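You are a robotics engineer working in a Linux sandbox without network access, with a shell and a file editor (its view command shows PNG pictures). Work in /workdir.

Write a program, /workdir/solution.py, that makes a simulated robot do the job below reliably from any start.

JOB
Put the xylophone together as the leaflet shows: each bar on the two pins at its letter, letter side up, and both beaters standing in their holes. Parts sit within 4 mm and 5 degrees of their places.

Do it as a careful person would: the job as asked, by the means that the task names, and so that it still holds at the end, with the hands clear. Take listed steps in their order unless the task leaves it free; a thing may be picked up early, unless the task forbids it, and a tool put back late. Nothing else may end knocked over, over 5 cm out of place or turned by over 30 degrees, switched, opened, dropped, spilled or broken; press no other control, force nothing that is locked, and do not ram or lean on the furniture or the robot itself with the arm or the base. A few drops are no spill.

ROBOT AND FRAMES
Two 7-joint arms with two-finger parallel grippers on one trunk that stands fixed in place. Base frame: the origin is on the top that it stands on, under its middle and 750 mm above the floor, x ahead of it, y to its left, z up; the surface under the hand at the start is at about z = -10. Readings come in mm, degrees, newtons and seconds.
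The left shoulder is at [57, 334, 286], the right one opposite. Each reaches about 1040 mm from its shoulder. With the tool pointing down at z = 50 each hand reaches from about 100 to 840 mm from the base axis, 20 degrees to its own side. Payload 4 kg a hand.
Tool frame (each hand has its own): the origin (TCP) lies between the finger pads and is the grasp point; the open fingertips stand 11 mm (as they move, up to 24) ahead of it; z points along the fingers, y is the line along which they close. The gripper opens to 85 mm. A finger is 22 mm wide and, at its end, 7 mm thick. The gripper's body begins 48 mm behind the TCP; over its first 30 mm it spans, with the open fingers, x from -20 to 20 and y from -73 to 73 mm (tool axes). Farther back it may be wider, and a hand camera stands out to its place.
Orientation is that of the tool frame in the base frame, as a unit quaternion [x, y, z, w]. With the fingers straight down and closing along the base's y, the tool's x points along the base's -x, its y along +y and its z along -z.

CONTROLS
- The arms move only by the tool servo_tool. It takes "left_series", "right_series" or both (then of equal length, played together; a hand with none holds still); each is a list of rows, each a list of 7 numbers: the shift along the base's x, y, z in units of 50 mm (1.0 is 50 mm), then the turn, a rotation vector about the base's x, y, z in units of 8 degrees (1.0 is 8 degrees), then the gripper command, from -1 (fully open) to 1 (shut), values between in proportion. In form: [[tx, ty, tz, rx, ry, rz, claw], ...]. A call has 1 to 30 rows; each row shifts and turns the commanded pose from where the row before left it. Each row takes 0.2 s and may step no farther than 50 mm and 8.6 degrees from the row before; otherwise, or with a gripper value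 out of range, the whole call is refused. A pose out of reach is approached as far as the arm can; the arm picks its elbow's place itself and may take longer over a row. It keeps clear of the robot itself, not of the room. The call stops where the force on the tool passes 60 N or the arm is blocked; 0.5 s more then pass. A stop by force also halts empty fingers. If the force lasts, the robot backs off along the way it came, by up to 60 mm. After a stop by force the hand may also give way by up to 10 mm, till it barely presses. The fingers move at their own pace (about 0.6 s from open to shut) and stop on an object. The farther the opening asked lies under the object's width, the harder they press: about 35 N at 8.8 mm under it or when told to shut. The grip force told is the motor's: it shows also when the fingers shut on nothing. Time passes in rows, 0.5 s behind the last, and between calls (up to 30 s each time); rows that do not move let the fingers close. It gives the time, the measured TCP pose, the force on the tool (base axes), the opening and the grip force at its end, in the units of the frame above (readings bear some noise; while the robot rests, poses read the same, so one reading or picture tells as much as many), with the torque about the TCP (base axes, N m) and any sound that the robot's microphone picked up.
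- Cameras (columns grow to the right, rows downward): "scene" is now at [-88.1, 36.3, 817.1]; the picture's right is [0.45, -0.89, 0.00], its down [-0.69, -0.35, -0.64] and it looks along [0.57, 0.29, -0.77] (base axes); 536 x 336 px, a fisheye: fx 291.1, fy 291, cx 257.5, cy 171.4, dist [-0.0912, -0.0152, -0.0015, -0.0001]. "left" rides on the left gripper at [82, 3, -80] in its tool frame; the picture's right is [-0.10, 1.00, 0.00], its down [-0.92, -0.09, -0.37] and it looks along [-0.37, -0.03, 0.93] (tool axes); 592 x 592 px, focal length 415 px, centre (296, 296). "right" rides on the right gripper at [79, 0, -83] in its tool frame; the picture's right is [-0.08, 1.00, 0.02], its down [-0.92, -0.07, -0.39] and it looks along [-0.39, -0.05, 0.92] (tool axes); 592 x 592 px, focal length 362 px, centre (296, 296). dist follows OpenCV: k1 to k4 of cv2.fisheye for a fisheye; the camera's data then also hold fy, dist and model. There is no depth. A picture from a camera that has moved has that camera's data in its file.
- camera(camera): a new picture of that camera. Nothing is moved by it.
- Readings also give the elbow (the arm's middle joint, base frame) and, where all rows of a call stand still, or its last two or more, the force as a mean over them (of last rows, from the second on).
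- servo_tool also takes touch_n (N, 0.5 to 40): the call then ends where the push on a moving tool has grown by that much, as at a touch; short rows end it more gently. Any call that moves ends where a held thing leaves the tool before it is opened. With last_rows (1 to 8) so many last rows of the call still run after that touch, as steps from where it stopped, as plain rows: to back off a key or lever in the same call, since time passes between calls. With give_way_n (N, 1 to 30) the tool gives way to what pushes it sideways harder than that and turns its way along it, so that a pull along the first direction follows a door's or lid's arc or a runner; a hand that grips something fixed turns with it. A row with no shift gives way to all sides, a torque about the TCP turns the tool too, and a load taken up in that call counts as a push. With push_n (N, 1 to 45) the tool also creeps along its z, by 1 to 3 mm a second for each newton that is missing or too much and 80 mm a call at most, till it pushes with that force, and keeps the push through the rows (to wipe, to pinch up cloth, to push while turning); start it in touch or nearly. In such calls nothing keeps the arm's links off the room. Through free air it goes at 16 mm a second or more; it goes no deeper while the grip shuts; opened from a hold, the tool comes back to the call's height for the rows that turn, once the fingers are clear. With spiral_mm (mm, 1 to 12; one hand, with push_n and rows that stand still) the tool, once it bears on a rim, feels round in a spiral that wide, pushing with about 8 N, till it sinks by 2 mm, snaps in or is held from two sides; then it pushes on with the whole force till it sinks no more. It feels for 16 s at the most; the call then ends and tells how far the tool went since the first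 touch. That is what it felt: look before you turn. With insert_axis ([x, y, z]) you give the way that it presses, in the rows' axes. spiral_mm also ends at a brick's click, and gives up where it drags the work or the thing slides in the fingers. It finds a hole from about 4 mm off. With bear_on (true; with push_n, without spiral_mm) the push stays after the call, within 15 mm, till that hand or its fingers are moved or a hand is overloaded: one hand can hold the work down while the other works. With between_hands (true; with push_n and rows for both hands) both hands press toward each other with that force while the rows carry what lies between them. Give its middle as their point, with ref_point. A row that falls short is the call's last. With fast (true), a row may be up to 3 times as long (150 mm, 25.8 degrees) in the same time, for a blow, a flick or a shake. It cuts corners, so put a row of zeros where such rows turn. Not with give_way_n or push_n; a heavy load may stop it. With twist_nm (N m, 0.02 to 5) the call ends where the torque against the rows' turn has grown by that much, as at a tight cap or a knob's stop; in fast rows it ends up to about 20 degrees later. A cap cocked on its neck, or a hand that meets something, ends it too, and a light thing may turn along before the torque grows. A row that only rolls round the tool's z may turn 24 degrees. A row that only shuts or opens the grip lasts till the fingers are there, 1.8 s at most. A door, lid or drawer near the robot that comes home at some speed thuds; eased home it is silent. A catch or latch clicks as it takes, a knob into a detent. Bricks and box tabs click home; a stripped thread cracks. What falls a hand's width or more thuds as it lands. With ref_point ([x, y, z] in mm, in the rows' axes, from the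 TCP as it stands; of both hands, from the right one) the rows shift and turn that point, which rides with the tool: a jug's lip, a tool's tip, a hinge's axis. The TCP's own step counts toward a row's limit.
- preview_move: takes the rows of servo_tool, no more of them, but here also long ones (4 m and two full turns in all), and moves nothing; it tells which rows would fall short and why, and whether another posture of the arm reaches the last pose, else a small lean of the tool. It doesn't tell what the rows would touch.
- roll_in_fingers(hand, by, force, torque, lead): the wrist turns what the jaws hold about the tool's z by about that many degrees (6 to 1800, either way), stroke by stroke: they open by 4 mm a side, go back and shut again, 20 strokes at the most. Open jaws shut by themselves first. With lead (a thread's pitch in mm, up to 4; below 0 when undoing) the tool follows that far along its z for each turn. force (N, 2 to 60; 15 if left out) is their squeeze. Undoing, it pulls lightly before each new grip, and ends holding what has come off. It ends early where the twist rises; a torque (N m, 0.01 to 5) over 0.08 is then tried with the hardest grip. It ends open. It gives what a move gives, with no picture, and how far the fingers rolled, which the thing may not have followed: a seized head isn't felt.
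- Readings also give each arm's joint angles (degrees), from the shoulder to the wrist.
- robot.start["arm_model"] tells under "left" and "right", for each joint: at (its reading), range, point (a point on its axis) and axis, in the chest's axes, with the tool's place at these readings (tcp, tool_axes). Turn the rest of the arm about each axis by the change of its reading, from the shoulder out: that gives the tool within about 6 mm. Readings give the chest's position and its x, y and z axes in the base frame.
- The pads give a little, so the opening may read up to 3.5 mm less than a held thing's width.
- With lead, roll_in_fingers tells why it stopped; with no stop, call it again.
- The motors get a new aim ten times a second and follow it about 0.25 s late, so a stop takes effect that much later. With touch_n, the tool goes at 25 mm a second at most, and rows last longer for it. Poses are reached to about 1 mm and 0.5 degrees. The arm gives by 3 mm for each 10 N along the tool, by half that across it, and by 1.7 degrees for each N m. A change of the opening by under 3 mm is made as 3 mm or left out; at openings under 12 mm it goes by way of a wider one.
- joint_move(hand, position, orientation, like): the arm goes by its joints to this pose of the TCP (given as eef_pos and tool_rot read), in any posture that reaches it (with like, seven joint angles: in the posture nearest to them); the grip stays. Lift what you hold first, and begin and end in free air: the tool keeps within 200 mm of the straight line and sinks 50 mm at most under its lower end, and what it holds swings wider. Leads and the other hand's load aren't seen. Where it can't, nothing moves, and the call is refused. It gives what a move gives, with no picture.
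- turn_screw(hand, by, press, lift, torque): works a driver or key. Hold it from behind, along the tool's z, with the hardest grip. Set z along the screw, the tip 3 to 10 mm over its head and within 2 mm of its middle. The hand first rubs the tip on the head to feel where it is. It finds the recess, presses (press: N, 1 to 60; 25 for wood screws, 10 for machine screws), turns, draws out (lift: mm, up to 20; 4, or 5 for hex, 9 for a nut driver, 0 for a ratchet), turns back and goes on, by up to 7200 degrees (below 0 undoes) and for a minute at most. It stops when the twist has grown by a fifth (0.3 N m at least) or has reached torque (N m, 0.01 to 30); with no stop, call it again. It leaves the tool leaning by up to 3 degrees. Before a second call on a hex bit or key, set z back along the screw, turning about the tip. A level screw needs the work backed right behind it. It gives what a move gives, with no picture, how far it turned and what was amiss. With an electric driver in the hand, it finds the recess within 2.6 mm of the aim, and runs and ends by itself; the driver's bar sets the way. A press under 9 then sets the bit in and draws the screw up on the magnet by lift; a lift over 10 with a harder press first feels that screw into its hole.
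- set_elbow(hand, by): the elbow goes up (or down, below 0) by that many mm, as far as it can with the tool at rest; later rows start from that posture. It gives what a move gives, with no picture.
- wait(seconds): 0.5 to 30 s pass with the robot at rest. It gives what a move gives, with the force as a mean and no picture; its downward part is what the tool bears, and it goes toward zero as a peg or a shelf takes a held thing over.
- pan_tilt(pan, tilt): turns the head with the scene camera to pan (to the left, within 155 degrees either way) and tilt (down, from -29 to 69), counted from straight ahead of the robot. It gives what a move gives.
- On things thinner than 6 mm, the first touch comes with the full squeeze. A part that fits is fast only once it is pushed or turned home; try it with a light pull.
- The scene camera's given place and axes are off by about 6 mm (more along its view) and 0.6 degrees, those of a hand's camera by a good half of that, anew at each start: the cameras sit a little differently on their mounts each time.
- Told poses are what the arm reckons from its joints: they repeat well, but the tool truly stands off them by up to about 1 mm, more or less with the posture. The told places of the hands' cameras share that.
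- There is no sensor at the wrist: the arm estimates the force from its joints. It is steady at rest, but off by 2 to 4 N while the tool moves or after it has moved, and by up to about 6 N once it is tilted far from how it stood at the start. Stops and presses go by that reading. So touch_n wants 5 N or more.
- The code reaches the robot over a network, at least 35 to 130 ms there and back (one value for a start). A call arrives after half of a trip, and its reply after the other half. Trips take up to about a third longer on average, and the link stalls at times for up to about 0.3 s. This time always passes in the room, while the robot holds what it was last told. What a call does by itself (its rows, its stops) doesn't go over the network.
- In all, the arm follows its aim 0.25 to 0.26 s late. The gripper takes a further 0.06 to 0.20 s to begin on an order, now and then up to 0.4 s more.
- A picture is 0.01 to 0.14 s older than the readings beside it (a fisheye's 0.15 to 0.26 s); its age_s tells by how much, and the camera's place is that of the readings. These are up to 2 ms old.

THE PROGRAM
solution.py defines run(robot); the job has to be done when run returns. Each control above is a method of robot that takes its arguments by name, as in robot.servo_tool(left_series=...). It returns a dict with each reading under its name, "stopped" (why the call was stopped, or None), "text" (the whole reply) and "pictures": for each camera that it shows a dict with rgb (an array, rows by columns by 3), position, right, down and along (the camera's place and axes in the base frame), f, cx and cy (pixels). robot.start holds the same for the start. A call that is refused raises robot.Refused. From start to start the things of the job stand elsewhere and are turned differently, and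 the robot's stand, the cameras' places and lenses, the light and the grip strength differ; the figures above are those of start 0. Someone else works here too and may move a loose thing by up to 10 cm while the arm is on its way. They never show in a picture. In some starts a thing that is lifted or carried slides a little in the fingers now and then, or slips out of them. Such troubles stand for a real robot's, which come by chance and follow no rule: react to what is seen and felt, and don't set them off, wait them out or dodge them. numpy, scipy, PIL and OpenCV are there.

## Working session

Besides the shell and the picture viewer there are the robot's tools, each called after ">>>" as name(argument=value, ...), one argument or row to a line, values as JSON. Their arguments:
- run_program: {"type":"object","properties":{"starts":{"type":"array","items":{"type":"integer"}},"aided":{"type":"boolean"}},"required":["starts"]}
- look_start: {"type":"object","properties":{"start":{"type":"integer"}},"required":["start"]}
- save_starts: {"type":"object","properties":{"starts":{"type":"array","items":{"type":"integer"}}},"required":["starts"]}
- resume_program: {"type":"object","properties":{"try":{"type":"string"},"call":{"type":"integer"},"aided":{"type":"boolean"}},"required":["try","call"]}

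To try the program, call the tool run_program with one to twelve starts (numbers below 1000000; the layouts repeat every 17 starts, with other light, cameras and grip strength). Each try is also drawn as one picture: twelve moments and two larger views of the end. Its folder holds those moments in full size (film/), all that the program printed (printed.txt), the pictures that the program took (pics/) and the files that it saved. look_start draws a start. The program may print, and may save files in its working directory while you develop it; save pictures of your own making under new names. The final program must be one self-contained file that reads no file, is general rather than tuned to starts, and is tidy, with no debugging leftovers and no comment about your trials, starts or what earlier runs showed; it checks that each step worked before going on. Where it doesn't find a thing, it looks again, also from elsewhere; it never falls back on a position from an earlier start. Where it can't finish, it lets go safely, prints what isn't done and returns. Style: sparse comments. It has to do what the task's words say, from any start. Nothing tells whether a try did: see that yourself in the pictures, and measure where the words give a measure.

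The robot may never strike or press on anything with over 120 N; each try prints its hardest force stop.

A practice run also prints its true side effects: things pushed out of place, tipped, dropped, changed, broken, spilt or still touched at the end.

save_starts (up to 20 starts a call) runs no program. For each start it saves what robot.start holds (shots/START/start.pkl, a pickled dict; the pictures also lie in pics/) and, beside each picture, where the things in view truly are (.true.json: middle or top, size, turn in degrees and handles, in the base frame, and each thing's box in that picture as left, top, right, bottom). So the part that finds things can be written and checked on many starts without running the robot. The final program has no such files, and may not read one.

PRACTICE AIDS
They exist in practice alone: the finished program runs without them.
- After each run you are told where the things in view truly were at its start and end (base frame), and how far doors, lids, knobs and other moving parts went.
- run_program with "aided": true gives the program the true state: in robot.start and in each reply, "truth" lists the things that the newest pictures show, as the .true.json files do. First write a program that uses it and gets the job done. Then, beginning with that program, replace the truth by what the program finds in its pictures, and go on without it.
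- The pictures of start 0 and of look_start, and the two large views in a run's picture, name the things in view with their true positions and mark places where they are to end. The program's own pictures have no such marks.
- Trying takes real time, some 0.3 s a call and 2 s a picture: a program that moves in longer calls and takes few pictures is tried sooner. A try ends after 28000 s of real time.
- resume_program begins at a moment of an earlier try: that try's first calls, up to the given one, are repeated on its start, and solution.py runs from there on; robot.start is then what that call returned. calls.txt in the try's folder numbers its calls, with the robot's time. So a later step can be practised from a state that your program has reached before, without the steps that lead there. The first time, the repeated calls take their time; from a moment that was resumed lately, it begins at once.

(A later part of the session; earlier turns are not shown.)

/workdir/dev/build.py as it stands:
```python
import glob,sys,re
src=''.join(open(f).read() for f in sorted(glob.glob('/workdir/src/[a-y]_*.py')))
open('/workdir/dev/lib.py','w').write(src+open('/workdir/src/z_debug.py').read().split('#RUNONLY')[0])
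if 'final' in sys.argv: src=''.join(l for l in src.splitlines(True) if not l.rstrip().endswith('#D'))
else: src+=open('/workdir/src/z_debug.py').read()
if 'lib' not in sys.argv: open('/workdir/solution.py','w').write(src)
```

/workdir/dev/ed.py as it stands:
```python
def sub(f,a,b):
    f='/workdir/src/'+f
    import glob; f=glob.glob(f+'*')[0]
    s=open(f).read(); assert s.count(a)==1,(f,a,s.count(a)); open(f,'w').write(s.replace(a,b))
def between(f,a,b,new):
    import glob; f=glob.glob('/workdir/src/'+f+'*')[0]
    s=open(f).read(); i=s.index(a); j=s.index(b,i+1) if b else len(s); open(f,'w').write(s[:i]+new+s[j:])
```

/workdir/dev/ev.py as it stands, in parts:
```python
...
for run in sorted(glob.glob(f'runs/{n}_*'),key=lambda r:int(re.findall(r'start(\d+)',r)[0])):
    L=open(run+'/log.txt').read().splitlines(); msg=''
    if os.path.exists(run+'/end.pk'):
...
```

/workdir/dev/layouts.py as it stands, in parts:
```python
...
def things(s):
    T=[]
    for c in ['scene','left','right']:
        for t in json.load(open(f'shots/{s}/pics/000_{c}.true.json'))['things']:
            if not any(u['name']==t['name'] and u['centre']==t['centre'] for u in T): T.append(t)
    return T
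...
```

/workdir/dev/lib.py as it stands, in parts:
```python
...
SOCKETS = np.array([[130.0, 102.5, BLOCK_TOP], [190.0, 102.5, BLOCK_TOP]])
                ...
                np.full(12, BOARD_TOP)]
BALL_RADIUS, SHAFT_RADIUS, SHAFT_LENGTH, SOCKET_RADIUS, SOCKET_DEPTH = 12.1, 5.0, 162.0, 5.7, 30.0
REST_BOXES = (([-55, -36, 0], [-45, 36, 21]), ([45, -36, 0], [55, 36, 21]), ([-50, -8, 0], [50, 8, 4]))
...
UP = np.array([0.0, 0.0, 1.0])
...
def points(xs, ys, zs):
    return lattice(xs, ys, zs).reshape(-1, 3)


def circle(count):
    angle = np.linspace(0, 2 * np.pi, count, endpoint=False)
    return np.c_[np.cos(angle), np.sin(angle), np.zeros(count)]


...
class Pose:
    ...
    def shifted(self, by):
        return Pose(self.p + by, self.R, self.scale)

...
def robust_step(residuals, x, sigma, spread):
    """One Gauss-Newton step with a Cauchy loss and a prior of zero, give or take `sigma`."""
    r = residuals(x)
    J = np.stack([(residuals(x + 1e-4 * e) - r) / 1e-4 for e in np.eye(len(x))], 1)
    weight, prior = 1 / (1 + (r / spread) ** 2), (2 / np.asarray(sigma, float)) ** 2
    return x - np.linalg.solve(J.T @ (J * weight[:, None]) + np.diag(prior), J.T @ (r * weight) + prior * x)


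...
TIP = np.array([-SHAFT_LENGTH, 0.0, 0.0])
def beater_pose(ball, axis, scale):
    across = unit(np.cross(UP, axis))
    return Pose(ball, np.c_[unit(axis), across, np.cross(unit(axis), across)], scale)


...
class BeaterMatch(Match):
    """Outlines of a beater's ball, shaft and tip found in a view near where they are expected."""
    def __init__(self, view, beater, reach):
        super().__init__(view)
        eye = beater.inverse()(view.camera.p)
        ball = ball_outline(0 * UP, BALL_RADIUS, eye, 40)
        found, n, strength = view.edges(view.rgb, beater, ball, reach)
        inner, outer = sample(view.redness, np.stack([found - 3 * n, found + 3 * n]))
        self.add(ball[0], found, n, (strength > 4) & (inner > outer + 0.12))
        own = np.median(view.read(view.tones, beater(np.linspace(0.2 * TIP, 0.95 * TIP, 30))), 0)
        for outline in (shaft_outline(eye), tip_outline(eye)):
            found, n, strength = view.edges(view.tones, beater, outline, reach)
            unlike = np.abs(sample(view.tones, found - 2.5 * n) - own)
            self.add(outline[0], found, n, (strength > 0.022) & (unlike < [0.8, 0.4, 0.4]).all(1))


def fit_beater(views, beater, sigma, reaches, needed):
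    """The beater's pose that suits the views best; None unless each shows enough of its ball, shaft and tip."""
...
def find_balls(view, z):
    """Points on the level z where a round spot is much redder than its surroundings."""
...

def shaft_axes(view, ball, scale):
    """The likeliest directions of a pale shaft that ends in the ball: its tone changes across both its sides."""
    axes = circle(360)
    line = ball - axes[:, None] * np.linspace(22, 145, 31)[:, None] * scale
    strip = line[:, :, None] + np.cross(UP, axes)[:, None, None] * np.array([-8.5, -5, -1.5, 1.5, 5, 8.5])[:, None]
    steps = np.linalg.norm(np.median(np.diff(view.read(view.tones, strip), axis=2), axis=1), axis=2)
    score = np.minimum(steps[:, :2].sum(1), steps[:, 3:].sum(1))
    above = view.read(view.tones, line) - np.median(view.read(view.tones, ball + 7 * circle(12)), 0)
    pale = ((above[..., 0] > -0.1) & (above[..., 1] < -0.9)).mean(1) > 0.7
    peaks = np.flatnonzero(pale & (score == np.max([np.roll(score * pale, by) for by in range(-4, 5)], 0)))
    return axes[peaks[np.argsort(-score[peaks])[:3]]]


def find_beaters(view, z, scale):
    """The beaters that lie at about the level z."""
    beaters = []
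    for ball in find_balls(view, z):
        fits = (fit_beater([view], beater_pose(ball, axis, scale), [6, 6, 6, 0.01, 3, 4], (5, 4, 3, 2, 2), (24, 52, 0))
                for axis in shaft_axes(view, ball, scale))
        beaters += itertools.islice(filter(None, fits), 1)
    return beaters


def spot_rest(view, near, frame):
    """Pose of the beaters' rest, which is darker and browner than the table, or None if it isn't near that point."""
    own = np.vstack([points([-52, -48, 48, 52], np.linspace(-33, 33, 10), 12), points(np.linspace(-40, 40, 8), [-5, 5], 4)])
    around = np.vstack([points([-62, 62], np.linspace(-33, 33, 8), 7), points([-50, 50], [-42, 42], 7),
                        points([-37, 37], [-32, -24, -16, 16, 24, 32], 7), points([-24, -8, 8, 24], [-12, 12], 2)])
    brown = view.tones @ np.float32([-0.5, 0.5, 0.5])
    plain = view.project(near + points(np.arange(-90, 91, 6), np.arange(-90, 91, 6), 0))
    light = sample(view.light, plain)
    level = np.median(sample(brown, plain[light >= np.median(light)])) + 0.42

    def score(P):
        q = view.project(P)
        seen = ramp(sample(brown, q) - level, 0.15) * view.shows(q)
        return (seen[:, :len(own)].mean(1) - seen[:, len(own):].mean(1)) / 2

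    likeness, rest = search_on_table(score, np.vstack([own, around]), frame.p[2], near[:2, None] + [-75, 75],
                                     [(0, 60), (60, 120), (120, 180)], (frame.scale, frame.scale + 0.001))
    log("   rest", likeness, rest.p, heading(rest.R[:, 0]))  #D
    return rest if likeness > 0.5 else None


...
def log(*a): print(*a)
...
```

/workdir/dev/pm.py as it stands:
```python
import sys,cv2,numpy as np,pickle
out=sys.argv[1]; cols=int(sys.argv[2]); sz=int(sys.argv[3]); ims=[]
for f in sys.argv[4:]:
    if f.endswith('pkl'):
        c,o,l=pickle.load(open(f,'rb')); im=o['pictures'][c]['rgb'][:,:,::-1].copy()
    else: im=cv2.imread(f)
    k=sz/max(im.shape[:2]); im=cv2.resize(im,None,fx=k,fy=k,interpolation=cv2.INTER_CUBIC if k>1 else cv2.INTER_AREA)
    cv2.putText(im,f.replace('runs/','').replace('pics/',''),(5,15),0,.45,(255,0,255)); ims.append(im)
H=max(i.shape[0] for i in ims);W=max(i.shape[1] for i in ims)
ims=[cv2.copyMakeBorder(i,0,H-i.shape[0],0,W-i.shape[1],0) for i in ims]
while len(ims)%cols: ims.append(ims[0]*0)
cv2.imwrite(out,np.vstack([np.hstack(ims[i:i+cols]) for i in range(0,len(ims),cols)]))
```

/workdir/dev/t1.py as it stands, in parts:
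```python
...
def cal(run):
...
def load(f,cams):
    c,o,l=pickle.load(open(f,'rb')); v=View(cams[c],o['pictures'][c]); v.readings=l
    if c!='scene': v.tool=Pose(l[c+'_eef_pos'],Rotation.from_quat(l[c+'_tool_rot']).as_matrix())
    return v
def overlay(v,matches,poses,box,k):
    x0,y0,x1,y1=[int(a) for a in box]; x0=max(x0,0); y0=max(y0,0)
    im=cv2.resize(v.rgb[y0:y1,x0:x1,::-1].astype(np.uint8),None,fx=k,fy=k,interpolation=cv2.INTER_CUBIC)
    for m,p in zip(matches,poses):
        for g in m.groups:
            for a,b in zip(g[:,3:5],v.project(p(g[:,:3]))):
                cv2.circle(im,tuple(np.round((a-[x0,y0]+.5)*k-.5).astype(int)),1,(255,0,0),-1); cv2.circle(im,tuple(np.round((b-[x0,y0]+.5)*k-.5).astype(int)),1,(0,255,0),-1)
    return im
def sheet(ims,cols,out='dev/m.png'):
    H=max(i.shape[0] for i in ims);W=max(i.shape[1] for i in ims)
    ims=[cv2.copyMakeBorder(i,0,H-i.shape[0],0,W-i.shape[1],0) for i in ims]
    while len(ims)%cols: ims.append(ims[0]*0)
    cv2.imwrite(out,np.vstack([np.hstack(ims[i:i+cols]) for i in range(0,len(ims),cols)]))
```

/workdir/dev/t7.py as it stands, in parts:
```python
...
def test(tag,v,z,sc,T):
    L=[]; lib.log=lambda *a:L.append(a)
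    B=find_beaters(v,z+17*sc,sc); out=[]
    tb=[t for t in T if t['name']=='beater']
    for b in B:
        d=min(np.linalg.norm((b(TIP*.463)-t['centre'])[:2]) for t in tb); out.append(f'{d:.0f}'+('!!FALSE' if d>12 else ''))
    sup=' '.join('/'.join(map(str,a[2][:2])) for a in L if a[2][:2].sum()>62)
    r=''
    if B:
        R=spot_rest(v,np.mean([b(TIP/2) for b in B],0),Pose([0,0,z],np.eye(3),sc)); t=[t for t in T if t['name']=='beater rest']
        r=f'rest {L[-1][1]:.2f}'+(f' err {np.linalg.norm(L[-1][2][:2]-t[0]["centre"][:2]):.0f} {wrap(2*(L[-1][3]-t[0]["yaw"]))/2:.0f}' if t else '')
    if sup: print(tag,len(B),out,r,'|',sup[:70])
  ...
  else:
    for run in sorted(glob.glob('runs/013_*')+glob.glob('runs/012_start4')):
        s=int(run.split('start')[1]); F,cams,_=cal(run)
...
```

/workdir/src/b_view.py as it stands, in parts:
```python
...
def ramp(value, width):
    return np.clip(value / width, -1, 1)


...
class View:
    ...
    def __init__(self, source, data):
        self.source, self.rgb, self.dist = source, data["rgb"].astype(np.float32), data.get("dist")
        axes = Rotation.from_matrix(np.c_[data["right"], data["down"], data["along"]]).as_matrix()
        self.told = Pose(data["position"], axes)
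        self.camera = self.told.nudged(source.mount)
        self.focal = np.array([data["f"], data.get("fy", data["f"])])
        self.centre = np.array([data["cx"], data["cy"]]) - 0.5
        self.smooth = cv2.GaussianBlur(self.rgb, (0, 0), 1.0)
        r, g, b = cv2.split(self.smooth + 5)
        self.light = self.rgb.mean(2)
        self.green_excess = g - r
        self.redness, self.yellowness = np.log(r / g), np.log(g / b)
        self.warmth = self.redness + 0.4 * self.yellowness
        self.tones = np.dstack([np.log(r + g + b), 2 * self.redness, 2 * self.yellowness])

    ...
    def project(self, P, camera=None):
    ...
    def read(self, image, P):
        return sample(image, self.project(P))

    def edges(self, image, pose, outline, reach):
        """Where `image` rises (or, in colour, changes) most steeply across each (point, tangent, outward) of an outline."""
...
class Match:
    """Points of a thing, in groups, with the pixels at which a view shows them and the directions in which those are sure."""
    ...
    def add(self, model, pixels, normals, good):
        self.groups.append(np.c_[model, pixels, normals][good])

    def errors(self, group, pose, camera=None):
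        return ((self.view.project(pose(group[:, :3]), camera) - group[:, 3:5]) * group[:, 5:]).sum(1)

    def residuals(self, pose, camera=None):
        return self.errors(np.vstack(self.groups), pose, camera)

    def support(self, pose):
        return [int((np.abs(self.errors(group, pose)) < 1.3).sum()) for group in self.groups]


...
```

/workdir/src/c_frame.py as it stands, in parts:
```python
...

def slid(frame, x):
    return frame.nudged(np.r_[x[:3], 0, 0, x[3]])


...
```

```bash
cd /workdir && python3 - <<'E'
import sys; sys.path.insert(0,'dev')
from ed import *
sub('e_',"(24, 52, 0)","(22, 58, 0)")
E
python3 dev/build.py lib; cat > dev/t8.py <<'E'
import sys; sys.path.insert(0,'dev')
from t7 import *
import re
for run in sorted(glob.glob(f'runs/{sys.argv[1]}_*')):
    s=int(run.split('start')[1]); F,cams,_=cal(run); txt=open(run+'/log.txt').read(); txt=txt[txt.index('BEATER'):]
    for a,b in re.findall(r'grasp.*\n(?:   elbow.*\n)?  \[(v\d+) [lr].*\n(?:   elbow.*\n)?  \[(v\d+) [lr]',txt)[:4]:
        vs=[load(f'{run}/{x}.pkl',cams) for x in (a,b)]; L=[]; lib.log=lambda *a:L.append(a)
        Bs=[find_beaters(v,F(17*UP)[2],F.scale) for v in vs]; o=[len(B) for B in Bs]
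        B=sorted(Bs[0]+Bs[1],key=lambda b:-b.R[:,0]@vs[0].tool.R[:,0])
        if B:
            f=fit_beater(vs,B[0],[10,10,10,.01,6,6],(10,8,6,4,3,2,2),(0,0,0)); o.append(L[-1][2])
            t=min([t for t in things(s) if t['name']=='beater'],key=lambda t:np.linalg.norm(f(TIP*.463)-t['centre']))
            o+=[f(TIP*.463)-t['centre'],round(np.degrees(np.arccos(f.R[2,0])),1),t['tilt']]
            for v in vs:
                m=BeaterMatch(v,f,3); k=np.linalg.norm(f(TIP/2)-v.camera.p)/v.focal[0]
                o.append(np.array([k*np.median(m.errors(g,f)) if len(g) else 9 for g in m.groups]))
            for v in vs: spot_rest(v,f(TIP/2),F); o.append(f'{L[-1][1]:.2f}')
        print(s,a,*o)
E
python3 dev/t8.py 013
```

```text
0 v087 2 2 [39 71  4] [ 0.15 -0.95 -0.09] 89.5 90 [ 0.23 -0.12  0.02] [ 0.01 -0.07  0.89] 0.59 0.57
0 v098 1 1 [37 73  1] [-1.55  0.72  0.12] 89.7 90 [ 0.31 -0.08  0.11] [ 0.2  -0.03  0.9 ] 0.83 0.83
1 v088 0 1 [ 7 63 15] [-0.63  0.05  0.94] 87.5 87 [-0.24 -0.09  0.05] [ 0.2  -0.06  0.06] 0.82 0.67
10 v093 2 2 [35 69  0] [1.45 0.58 1.64] 89.4 90 [ 0.37 -0.23  1.39] [ 0.06 -0.01  0.52] 0.59 0.63
10 v105 1 2 [28 77  1] [-0.72 -0.83  1.74] 89.8 90 [ 0.39 -0.09  0.36] [0.31 0.03 1.12] 0.61 0.66
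10 v117 2 2 [39 71  0] [0.17 1.48 1.55] 89.7 90 [ 0.23 -0.21 -1.3 ] [ 0.04 -0.02  0.72] 0.59 0.59
10 v127 1 2 [35 74  0] [-2.2   0.15  2.42] 90.2 90 [ 0.37 -0.16  1.06] [ 0.13 -0.02  1.7 ] 0.82 0.82
11 v075 2 2 [40 76 15] [ 0.61  0.52 -1.29] 82.4 83 [ 0.05 -0.12 -0.02] [ 0.04 -0.02  0.35] 0.47 0.55
11 v083 1 1 [39 80  9] [ 0.7   1.73 -0.41] 83.5 84 [ 0.06 -0.05  0.39] [ 0.14 -0.07  0.24] 0.79 0.84
13 v111 0 1 [26 56 14] [ 0.57 -0.75  1.7 ] 87.7 87 [ 0.3  -0.03  0.27] [0.23 0.09 0.09] 0.61 0.55
13 v117 0 0
13 v157 2 1 [38 58  0] [-0.61  0.39  1.52] 89.6 90 [ 0.21 -0.26  9.  ] [ 0.17 -0.2   0.89] 0.66 0.59
13 v166 0 0
2 v087 1 2 [39 63  0] [-0.59  0.26  1.53] 89.6 90 [ 0.12 -0.16  0.55] [0.17 0.02 9.  ] 0.62 0.71
2 v091 1 2 [38 62  0] [ 0.04 -0.59  1.01] 89.9 90 [-0.06 -0.2   0.41] [ 0.09 -0.02  9.  ] 0.55 0.50
2 v099 1 1 [38 65  5] [-0.47  0.21  1.63] 89.8 90 [-0.   -0.21  0.83] [0.21 0.03 0.49] 0.75 0.83
2 v104 1 1 [38 63  0] [-0.69  0.19  1.17] 89.7 90 [ 0.02 -0.15  0.47] [0.14 0.01 9.  ] 0.75 0.81
```

```bash
cd /workdir && python3 dev/pm.py dev/m.png 3 420 runs/013_start13/v11{7,8}.pkl runs/013_start13/v166.pkl runs/013_start1/v08{8,9}.pkl runs/013_start10/v032.pkl; python3 - <<'E'
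import sys; sys.path.insert(0,'dev')
from t1 import *
for s,f in ((13,111),(13,117),(1,88)):
    run=f'runs/013_start{s}'; F,cams,_=cal(run); v=load(f'{run}/v{f:03d}.pkl',cams); print(s,f,[v.project(b) for b in find_balls(v,F(17*UP)[2])]); find_beaters(v,F(17*UP)[2],F.scale)
E
```

```text
13 111 [array([467.5 , 383.08]), array([448.85,  87.29])]
   beater fit [ 0.33  0.7  -2.71 -0.    0.16 -0.4 ] [35 56 13]
   beater fit [ 3.23  1.98 -5.75 -0.    0.29 -0.18] [32 27  3]
   beater fit [ 1.12  0.37 -3.19  0.   -0.21 -0.  ] [34 18  0]
   beater fit [-0.34  1.84  3.31 -0.    2.06  0.1 ] [37 57  0]
   beater fit [-0.43  0.98  1.26 -0.   -0.11  0.99] [37 19 10]
   beater fit [ 0.25  1.06  1.26  0.   -1.71  0.95] [36 28  4]
13 117 [array([461.23, 384.65]), array([454.47,  92.64])]
   beater fit [ 1.72  1.87 -4.22 -0.    0.43 -0.52] [29 37 12]
   beater fit [ 0.02  0.16 -2.32 -0.    0.09 -0.58] [35 23  5]
   beater fit [ 0.15 -0.15 -2.07  0.    0.27 -1.36] [35  9  0]
   beater fit [-0.32  2.03  3.17 -0.    1.82  0.19] [38 54  0]
   beater fit [-0.32  0.94  0.88  0.    0.27  0.47] [37 17 11]
   beater fit [ 0.13  1.32  1.51 -0.   -0.02  0.5 ] [36 21  1]
1 88 [array([445.17,  69.11])]
   beater fit [-0.39 -0.16 -2.9   0.    0.34 -0.  ] [34 32  2]
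   beater fit [-0.11 -0.44 -2.71 -0.   -0.67  0.36] [36  3  9]
   beater fit [-0.45  0.12 -1.84 -0.    1.62 -0.09] [34 19  3]
```

View /workdir/dev/m.png

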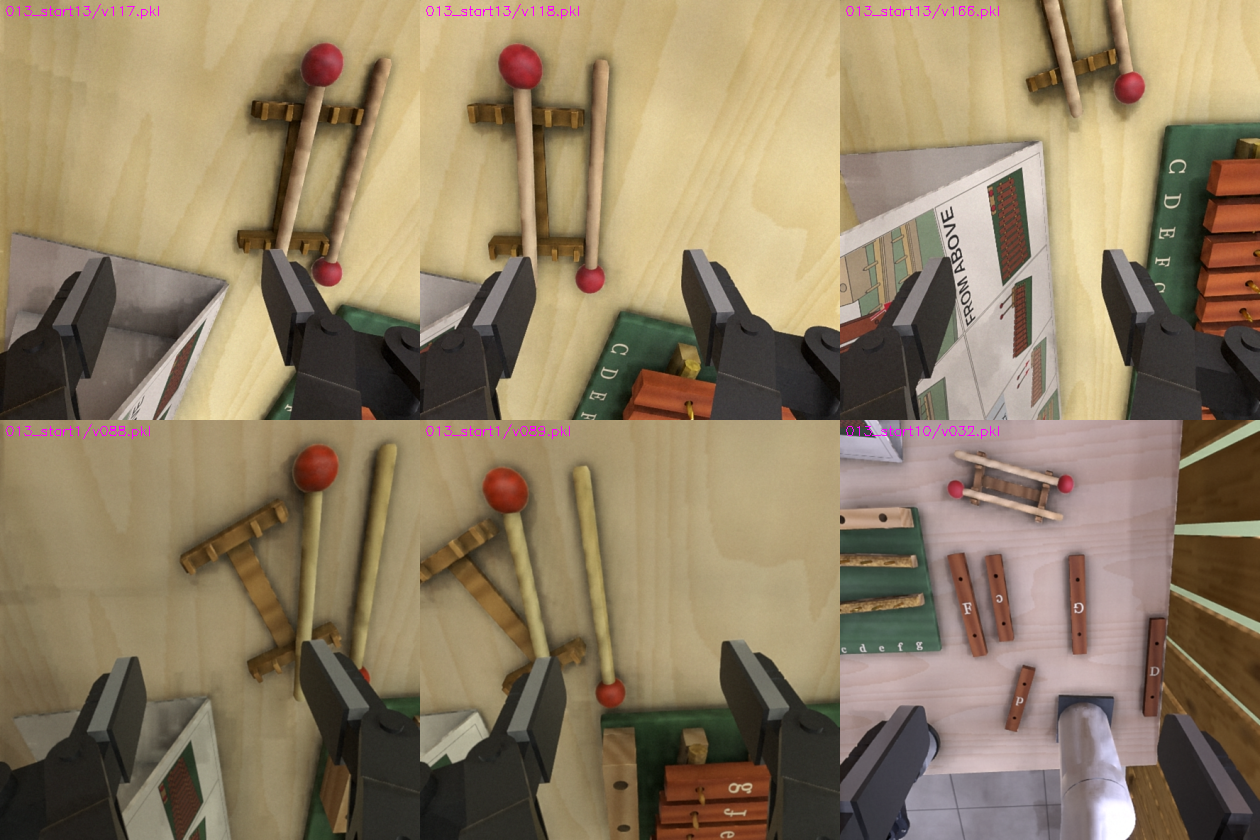

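```bash
cd /workdir && cat > dev/g3.py <<'E'
import sys; sys.path.insert(0,'dev')
from t1 import *
ims=[]
for s,f,i in ((13,117,0),(13,117,1),(1,88,0)):
    run=f'runs/013_start{s}'; F,cams,_=cal(run); v=load(f'{run}/v{f:03d}.pkl',cams); b=list(find_balls(v,F(17*UP)[2]))[i]
    B=fit_beater([v],beater_pose(b,shaft_axes(v,b,F.scale)[0],F.scale),[6,6,6,.01,3,4],(5,4,3,2,2),(0,0,0))
    q=v.project(B([0*TIP,TIP])); ims.append(overlay(v,[BeaterMatch(v,B,3)],[B],[q[:,0].min()-15,q[:,1].min()-30,q[:,0].max()+15,q[:,1].min()+330],3))
sheet(ims,3)
E
python3 dev/g3.py
```

```text
   beater fit [ 1.72  1.87 -4.22 -0.    0.43 -0.52] [29 37 12]
   beater fit [-0.32  2.03  3.17 -0.    1.82  0.19] [38 54  0]
   beater fit [-0.39 -0.16 -2.9   0.    0.34 -0.  ] [34 32  2]
```

View /workdir/dev/m.png

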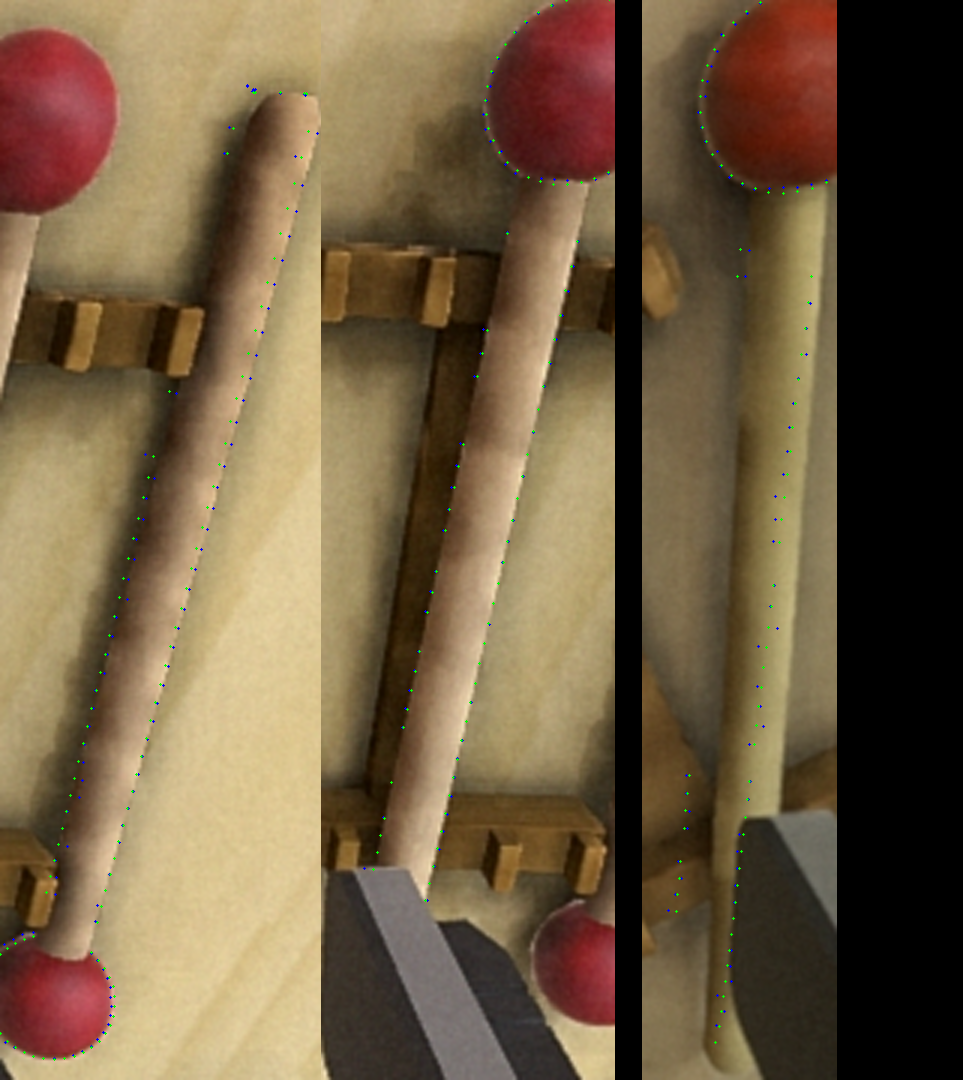

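```bash
cd /workdir && python3 - <<'E'
import sys; sys.path.insert(0,'dev')
from ed import *
between('e_',"def shaft_axes","def spot_rest",'''def shaft_axes(view, ball, scale):
    """The likeliest directions of a pale shaft that ends in the ball: the tone steps sharply at both its sides."""
    axes = circle(540)
    line = ball - axes[:, None] * np.linspace(22, 145, 25)[:, None] * scale
    strip = line[:, :, None] + np.cross(UP, axes)[:, None, None] * np.linspace(-8.25, 8.25, 12)[:, None]
    steps = np.linalg.norm(ramp(np.diff(view.read(view.tones, strip), axis=2), 0.15).mean(1), axis=2)
    score = steps[:, :4].max(1) * steps[:, -4:].max(1)
    above = view.read(view.tones, line) - np.median(view.read(view.tones, ball + 7 * circle(12)), 0)
    pale = ((above[..., 0] > -0.1) & (above[..., 1] < -0.9)).mean(1) > 0.7
    peaks = np.flatnonzero(pale & (score == np.max([np.roll(score * pale, by) for by in range(-4, 5)], 0)))
    return axes[peaks[np.argsort(-score[peaks])[:3]]]


def find_beaters(view, z, scale):
    """The beaters that lie at about the level z."""
    beaters = []
    for ball in find_balls(view, z):
        fits = (fit_beater([view], beater_pose(ball, axis, scale), [6, 6, 6, 0.01, 3, 4], (6, 5, 4, 3, 2, 2), (22, 58, 0))
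                for axis in shaft_axes(view, ball, scale))
        beaters += itertools.islice(filter(None, fits), 1)
    return beaters


''')
sub('e_',"[0.8, 0.4, 0.4]","[0.6, 0.7, 0.6]")
sub('e_',"strength > 0.022","strength > 0.018")
sub('b_',"[np.log(r + g + b), 2","[np.log(r + g + b) / 2, 2")
sub('e_',"[-0.5, 0.5, 0.5]","[-0.7, 0.5, 0.5]"); sub('e_',"+ 0.42\n","+ 0.38\n")
sub('a_',"= 12.1, 5.0,","= 12.0, 5.0,")
E
python3 dev/build.py lib; python3 dev/t8.py 013;  (python3 dev/t7.py shots;  python3 dev/t7.py) | tr -d "[]'," | awk '{printf "%s ;; ", $0} END {print ""}'
```

```text
0 v087 2 2 [36 70  6] [ 0.17 -0.88 -0.09] 89.4 90 [ 0.1  -0.19 -0.04] [-0.04 -0.23  0.79] 0.66 0.62
0 v098 1 1 [37 74  1] [-1.58  0.76  0.12] 89.7 90 [ 0.14 -0.08  0.13] [ 0.05 -0.04  0.95] 0.85 0.87
1 v088 1 2 [31 61  4] [-0.72  0.43  1.15] 93.0 93 [-0.01  0.03  0.47] [ 0.23 -0.09 -1.25] 0.87 0.71
10 v093 2 2 [34 70  3] [1.44 0.65 1.62] 89.3 90 [ 0.26 -0.27  0.65] [-0.02 -0.17  0.42] 0.62 0.67
10 v105 2 2 [33 78  1] [-0.71 -0.85  1.81] 89.8 90 [ 0.3  -0.14  0.31] [ 0.21 -0.07  1.13] 0.65 0.73
10 v117 2 2 [36 72  0] [0.19 1.57 1.56] 89.5 90 [ 0.18 -0.29 -1.4 ] [-0.01 -0.14  0.66] 0.64 0.64
10 v127 1 2 [36 77  0] [-2.22  0.1   2.42] 90.0 90 [ 0.3  -0.19  0.12] [ 0.11 -0.03  1.5 ] 0.84 0.83
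11 v075 2 2 [40 17  6] [-1.57  1.81  9.04] 91.0 83 [-0.07 -0.02  0.04] [-0.1  -0.28 -0.75] 0.57 0.65
11 v083 1 1 [37 78 14] [ 0.64  1.72 -0.48] 83.3 84 [-0.02 -0.07  0.3 ] [ 0.04 -0.12  0.32] 0.83 0.87
13 v111 2 2 [36 58 12] [-0.59  0.38  1.07] 89.3 90 [ 0.09 -0.35 -0.03] [ 0.11 -0.24  0.1 ] 0.66 0.64
13 v117 2 2 [38 63  9] [-0.56  0.29  1.77] 89.5 90 [ 0.14 -0.27  0.47] [ 0.1  -0.21 -0.22] 0.69 0.63
13 v157 2 2 [36 50  6] [-0.92  0.28  0.34] 88.4 90 [ 0.22 -0.31  0.76] [0.04 0.   0.39] 0.70 0.64
13 v166 0 0
2 v087 1 2 [38 64  1] [-0.59  0.21  1.47] 89.5 90 [-0.01 -0.24  0.33] [0.05 0.02 1.09] 0.65 0.76
2 v091 1 2 [35 60  1] [ 0.03 -0.53  1.07] 89.8 90 [-0.16 -0.31  0.44] [ 0.06 -0.23  1.43] 0.59 0.56
2 v099 1 1 [38 64  5] [-0.49  0.2   1.58] 89.7 90 [-0.11 -0.24  0.52] [0.04 0.01 0.52] 0.78 0.86
2 v104 1 1 [36 66  2] [-0.69  0.18  1.16] 89.6 90 [-0.17 -0.24  0.4 ] [ 0.01 -0.    0.92] 0.78 0.85
0 2 5 3 rest 0.75 err 6 -1 | 38/72 36/77 ;; 1 0   | 40/33 40/34 40/25 18/47 ;; 2 2 3 4 rest 0.70 err 5 -0 | 40/77 34/78 ;; 3 2 6 4 rest 0.63 | 36/77 34/69 26/54 ;; 4 2 2 3 rest 0.72 err 3 -0 | 40/80 38/80 ;; 5 2 2 1 rest 0.70 err 3 -1 | 35/68 37/72 ;; 7 2 1 1 rest 0.75 err 4 -0 | 39/80 36/74 ;; 8 1 1 rest 0.39 err 1 -1 | 40/65 ;; 9 0   | 29/36 13/63 ;; 10 1 6 rest 0.49 | 31/60 ;; 11 2 7 7 rest 0.70 err 7 -3 | 39/78 36/80 ;; 12 0   | 40/37 ;; 13 0   | 28/57 40/32 40/39 40/24 ;; 14 2 6 5 rest 0.65 err 7 0 | 40/76 33/78 ;; 15 2 3 3 rest 0.72 err 2 0 | 36/77 40/78 ;; 16 2 3 4 rest 0.65 | 39/73 35/77 ;; 17 2 5 6 rest 0.74 err 5 -0 | 40/79 37/80 ;; 18 0   | 39/28 39/37 39/28 22/49 ;; 19 2 2 2 rest 0.69 err 4 -0 | 36/75 36/79 ;; 20 2 3 3 rest 0.62 | 37/65 25/78 18/61 ;; 21 2 4 4 rest 0.59 err 5 0 | 39/77 36/74 ;; 22 2 6 8 rest 0.74 err 6 1 | 37/76 40/79 ;; 24 2 2 2 rest 0.73 err 4 -1 | 39/80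 36/73 ;; 25 2 3 3 rest 0.73 err 2 -1 | 39/80 38/80 ;; 27 2 2 3 rest 0.65 | 40/77 23/74 ;; 28 2 4 3 rest 0.72 err 5 -1 | 40/32 40/74 36/80 ;; 29 0   | 18/66 ;; 31 1 2 rest 0.68 err 3 -0 | 38/66 ;; 32 1 5 rest 0.69 err 5 1 | 40/72 ;; 33 1 3 rest 0.66 | 40/68 ;; 34 2 4 2 rest 0.67 err 4 -1 | 12/54 34/72 37/74 ;; 35 0   | 40/32 39/41 ;; 36 0   | 40/40 38/31 ;; 37 0   | 40/56 40/30 40/53 ;; 38 2 4 2 rest 0.67 err 6 -0 | 40/72 37/73 ;; 39 2 6 7 rest 0.78 err 6 3 | 40/64 36/79 ;; start4/v002.pkl 0   | 20/50 ;; start4/v003.pkl 0   | 21/50 22/53 ;; start4/v008.pkl 2 0 1 rest 0.79 err 2 -0 | 40/74 40/80 ;; start4/v009.pkl 1 2 rest 0.30 err 62 -21 | 38/63 ;; start0/v008.pkl 2 2 1 rest 0.70 err 3 0 | 38/71 40/77 ;; start0/v009.pkl 2 1 1 rest 0.75 err 2 -0 | 35/73 40/78 ;; start1/v002.pkl 0   | 20/44 ;; start1/v003.pkl 0   | 20/47 ;; start1/v008.pkl 2 1 2 rest 0.92 | 40/70 35/78 ;; start1/v009.pkl 2 1 2 rest 0.86 | 37/73 35/77 ;; start10/v008.pkl 2 2 2 rest 0.69 | 39/78 39/73 ;; start10/v009.pkl 2 1 1 rest 0.72 | 37/80 39/80 ;; start11/v002.pkl 0   | 24/48 21/46 ;; start11/v003.pkl 0   | 18/46 20/54 ;; start11/v008.pkl 2 1 2 rest 0.71 err 3 -1 | 38/39 39/77 40/75 ;; start11/v009.pkl 2 1 2 rest 0.72 err 3 -0 | 36/37 39/79 40/79 ;; start13/v002.pkl 0   | 15/57 ;; start13/v003.pkl 0   | 18/53 ;; start13/v008.pkl 2 0 1 rest 0.59 | 25/44 40/63 40/73 ;; start13/v009.pkl 2 1 1 rest 0.65 | 19/46 38/70 39/71 ;; start2/v008.pkl 2 1 1 rest 0.76 err 2 -0 | 37/80 39/79 ;; start2/v009.pkl 2 1 1 rest 0.74 err 3 -0 | 37/80 40/80 ;; 
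```

```bash
cd /workdir && python3 - <<'E'
import sys; sys.path.insert(0,'dev')
from ed import *
sub('c_','''def slid(frame, x):''','''def fit_socket(view, frame, socket):
    """The frame, shifted so that this socket's rim lies where the view shows it; None if it isn't seen."""
    outline = np.stack([SOCKETS[socket] + SOCKET_RADIUS * circle(40), np.cross(UP, circle(40)), circle(40)])
    shifts = points(np.arange(-7, 7.1), np.arange(-7, 7.1), 0)
    inner, outer = (view.read(view.light, frame(outline[0] + by * outline[2] + shifts[:, None])) + 5 for by in (-2, 2))
    x = shifts[ramp(1 - inner / outer, 0.3).mean(1).argmax()]
    for reach in (4, 3, 2):
        found, n, strength = view.edges(view.light, frame.shifted(frame.R @ x), outline, reach)
        match = Match(view)
        match.add(outline[0], found, n, strength > 4)
        x = robust_step(lambda y: match.residuals(frame.shifted(frame.R @ y)), x, [10, 10, 0.01], reach / 3)
    log("   socket", x, match.support(frame.shifted(frame.R @ x)), np.median(match.residuals(frame.shifted(frame.R @ x))))  #D
    return frame.shifted(frame.R @ x) if match.support(frame.shifted(frame.R @ x))[0] >= 22 else None


def slid(frame, x):''')
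E
python3 dev/build.py lib; cat > dev/t9.py <<'E'
import sys; sys.path.insert(0,'dev')
from t7 import *
import re
for run in sorted(glob.glob(f'runs/013_*')):
    s=int(run.split('start')[1]); F,cams,_=cal(run); txt=open(run+'/log.txt').read(); txt=txt[txt.index('BEATER'):]
    for a in re.findall(r'gap.*\n(?:   elbow.*\n)?  \[(v\d+) [lr]',txt)[:4]:
        v=load(f'{run}/{a}.pkl',cams); i=int(np.argmin([np.linalg.norm((F(x)-v.tool([0,0,17]))[:2]) for x in SOCKETS])); print(s,a,i,end=''); fit_socket(v,F,i)
E
python3 dev/t9.py
```

```text
0 v090 1   socket [ 1.13 -1.25  0.  ] [40] -0.4475101959240597
0 v101 0   socket [ 1.15 -1.    0.  ] [31] -0.12059908188588805
1 v091 1   socket [-0.87 -1.57  0.  ] [40] -0.2818409255991175
10 v096 0   socket [-0.02  0.34  0.  ] [40] -0.4324475038659874
10 v108 0   socket [-2.46 -1.58 -0.  ] [32] 0.31344188741239776
10 v120 0   socket [-0.52  0.24  0.  ] [40] -0.4059070641298087
10 v130 1   socket [-1.13 -0.24  0.  ] [40] -0.4008435616375716
11 v078 0   socket [-0.49 -0.44  0.  ] [39] -0.6770980818635031
11 v086 1   socket [-0.25  0.33  0.  ] [40] -0.6131970313803501
2 v094 0   socket [-0.46 -0.64  0.  ] [40] -0.5111473419773234
2 v117 1   socket [-0.53 -0.7   0.  ] [37] -0.3318496119981317
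```

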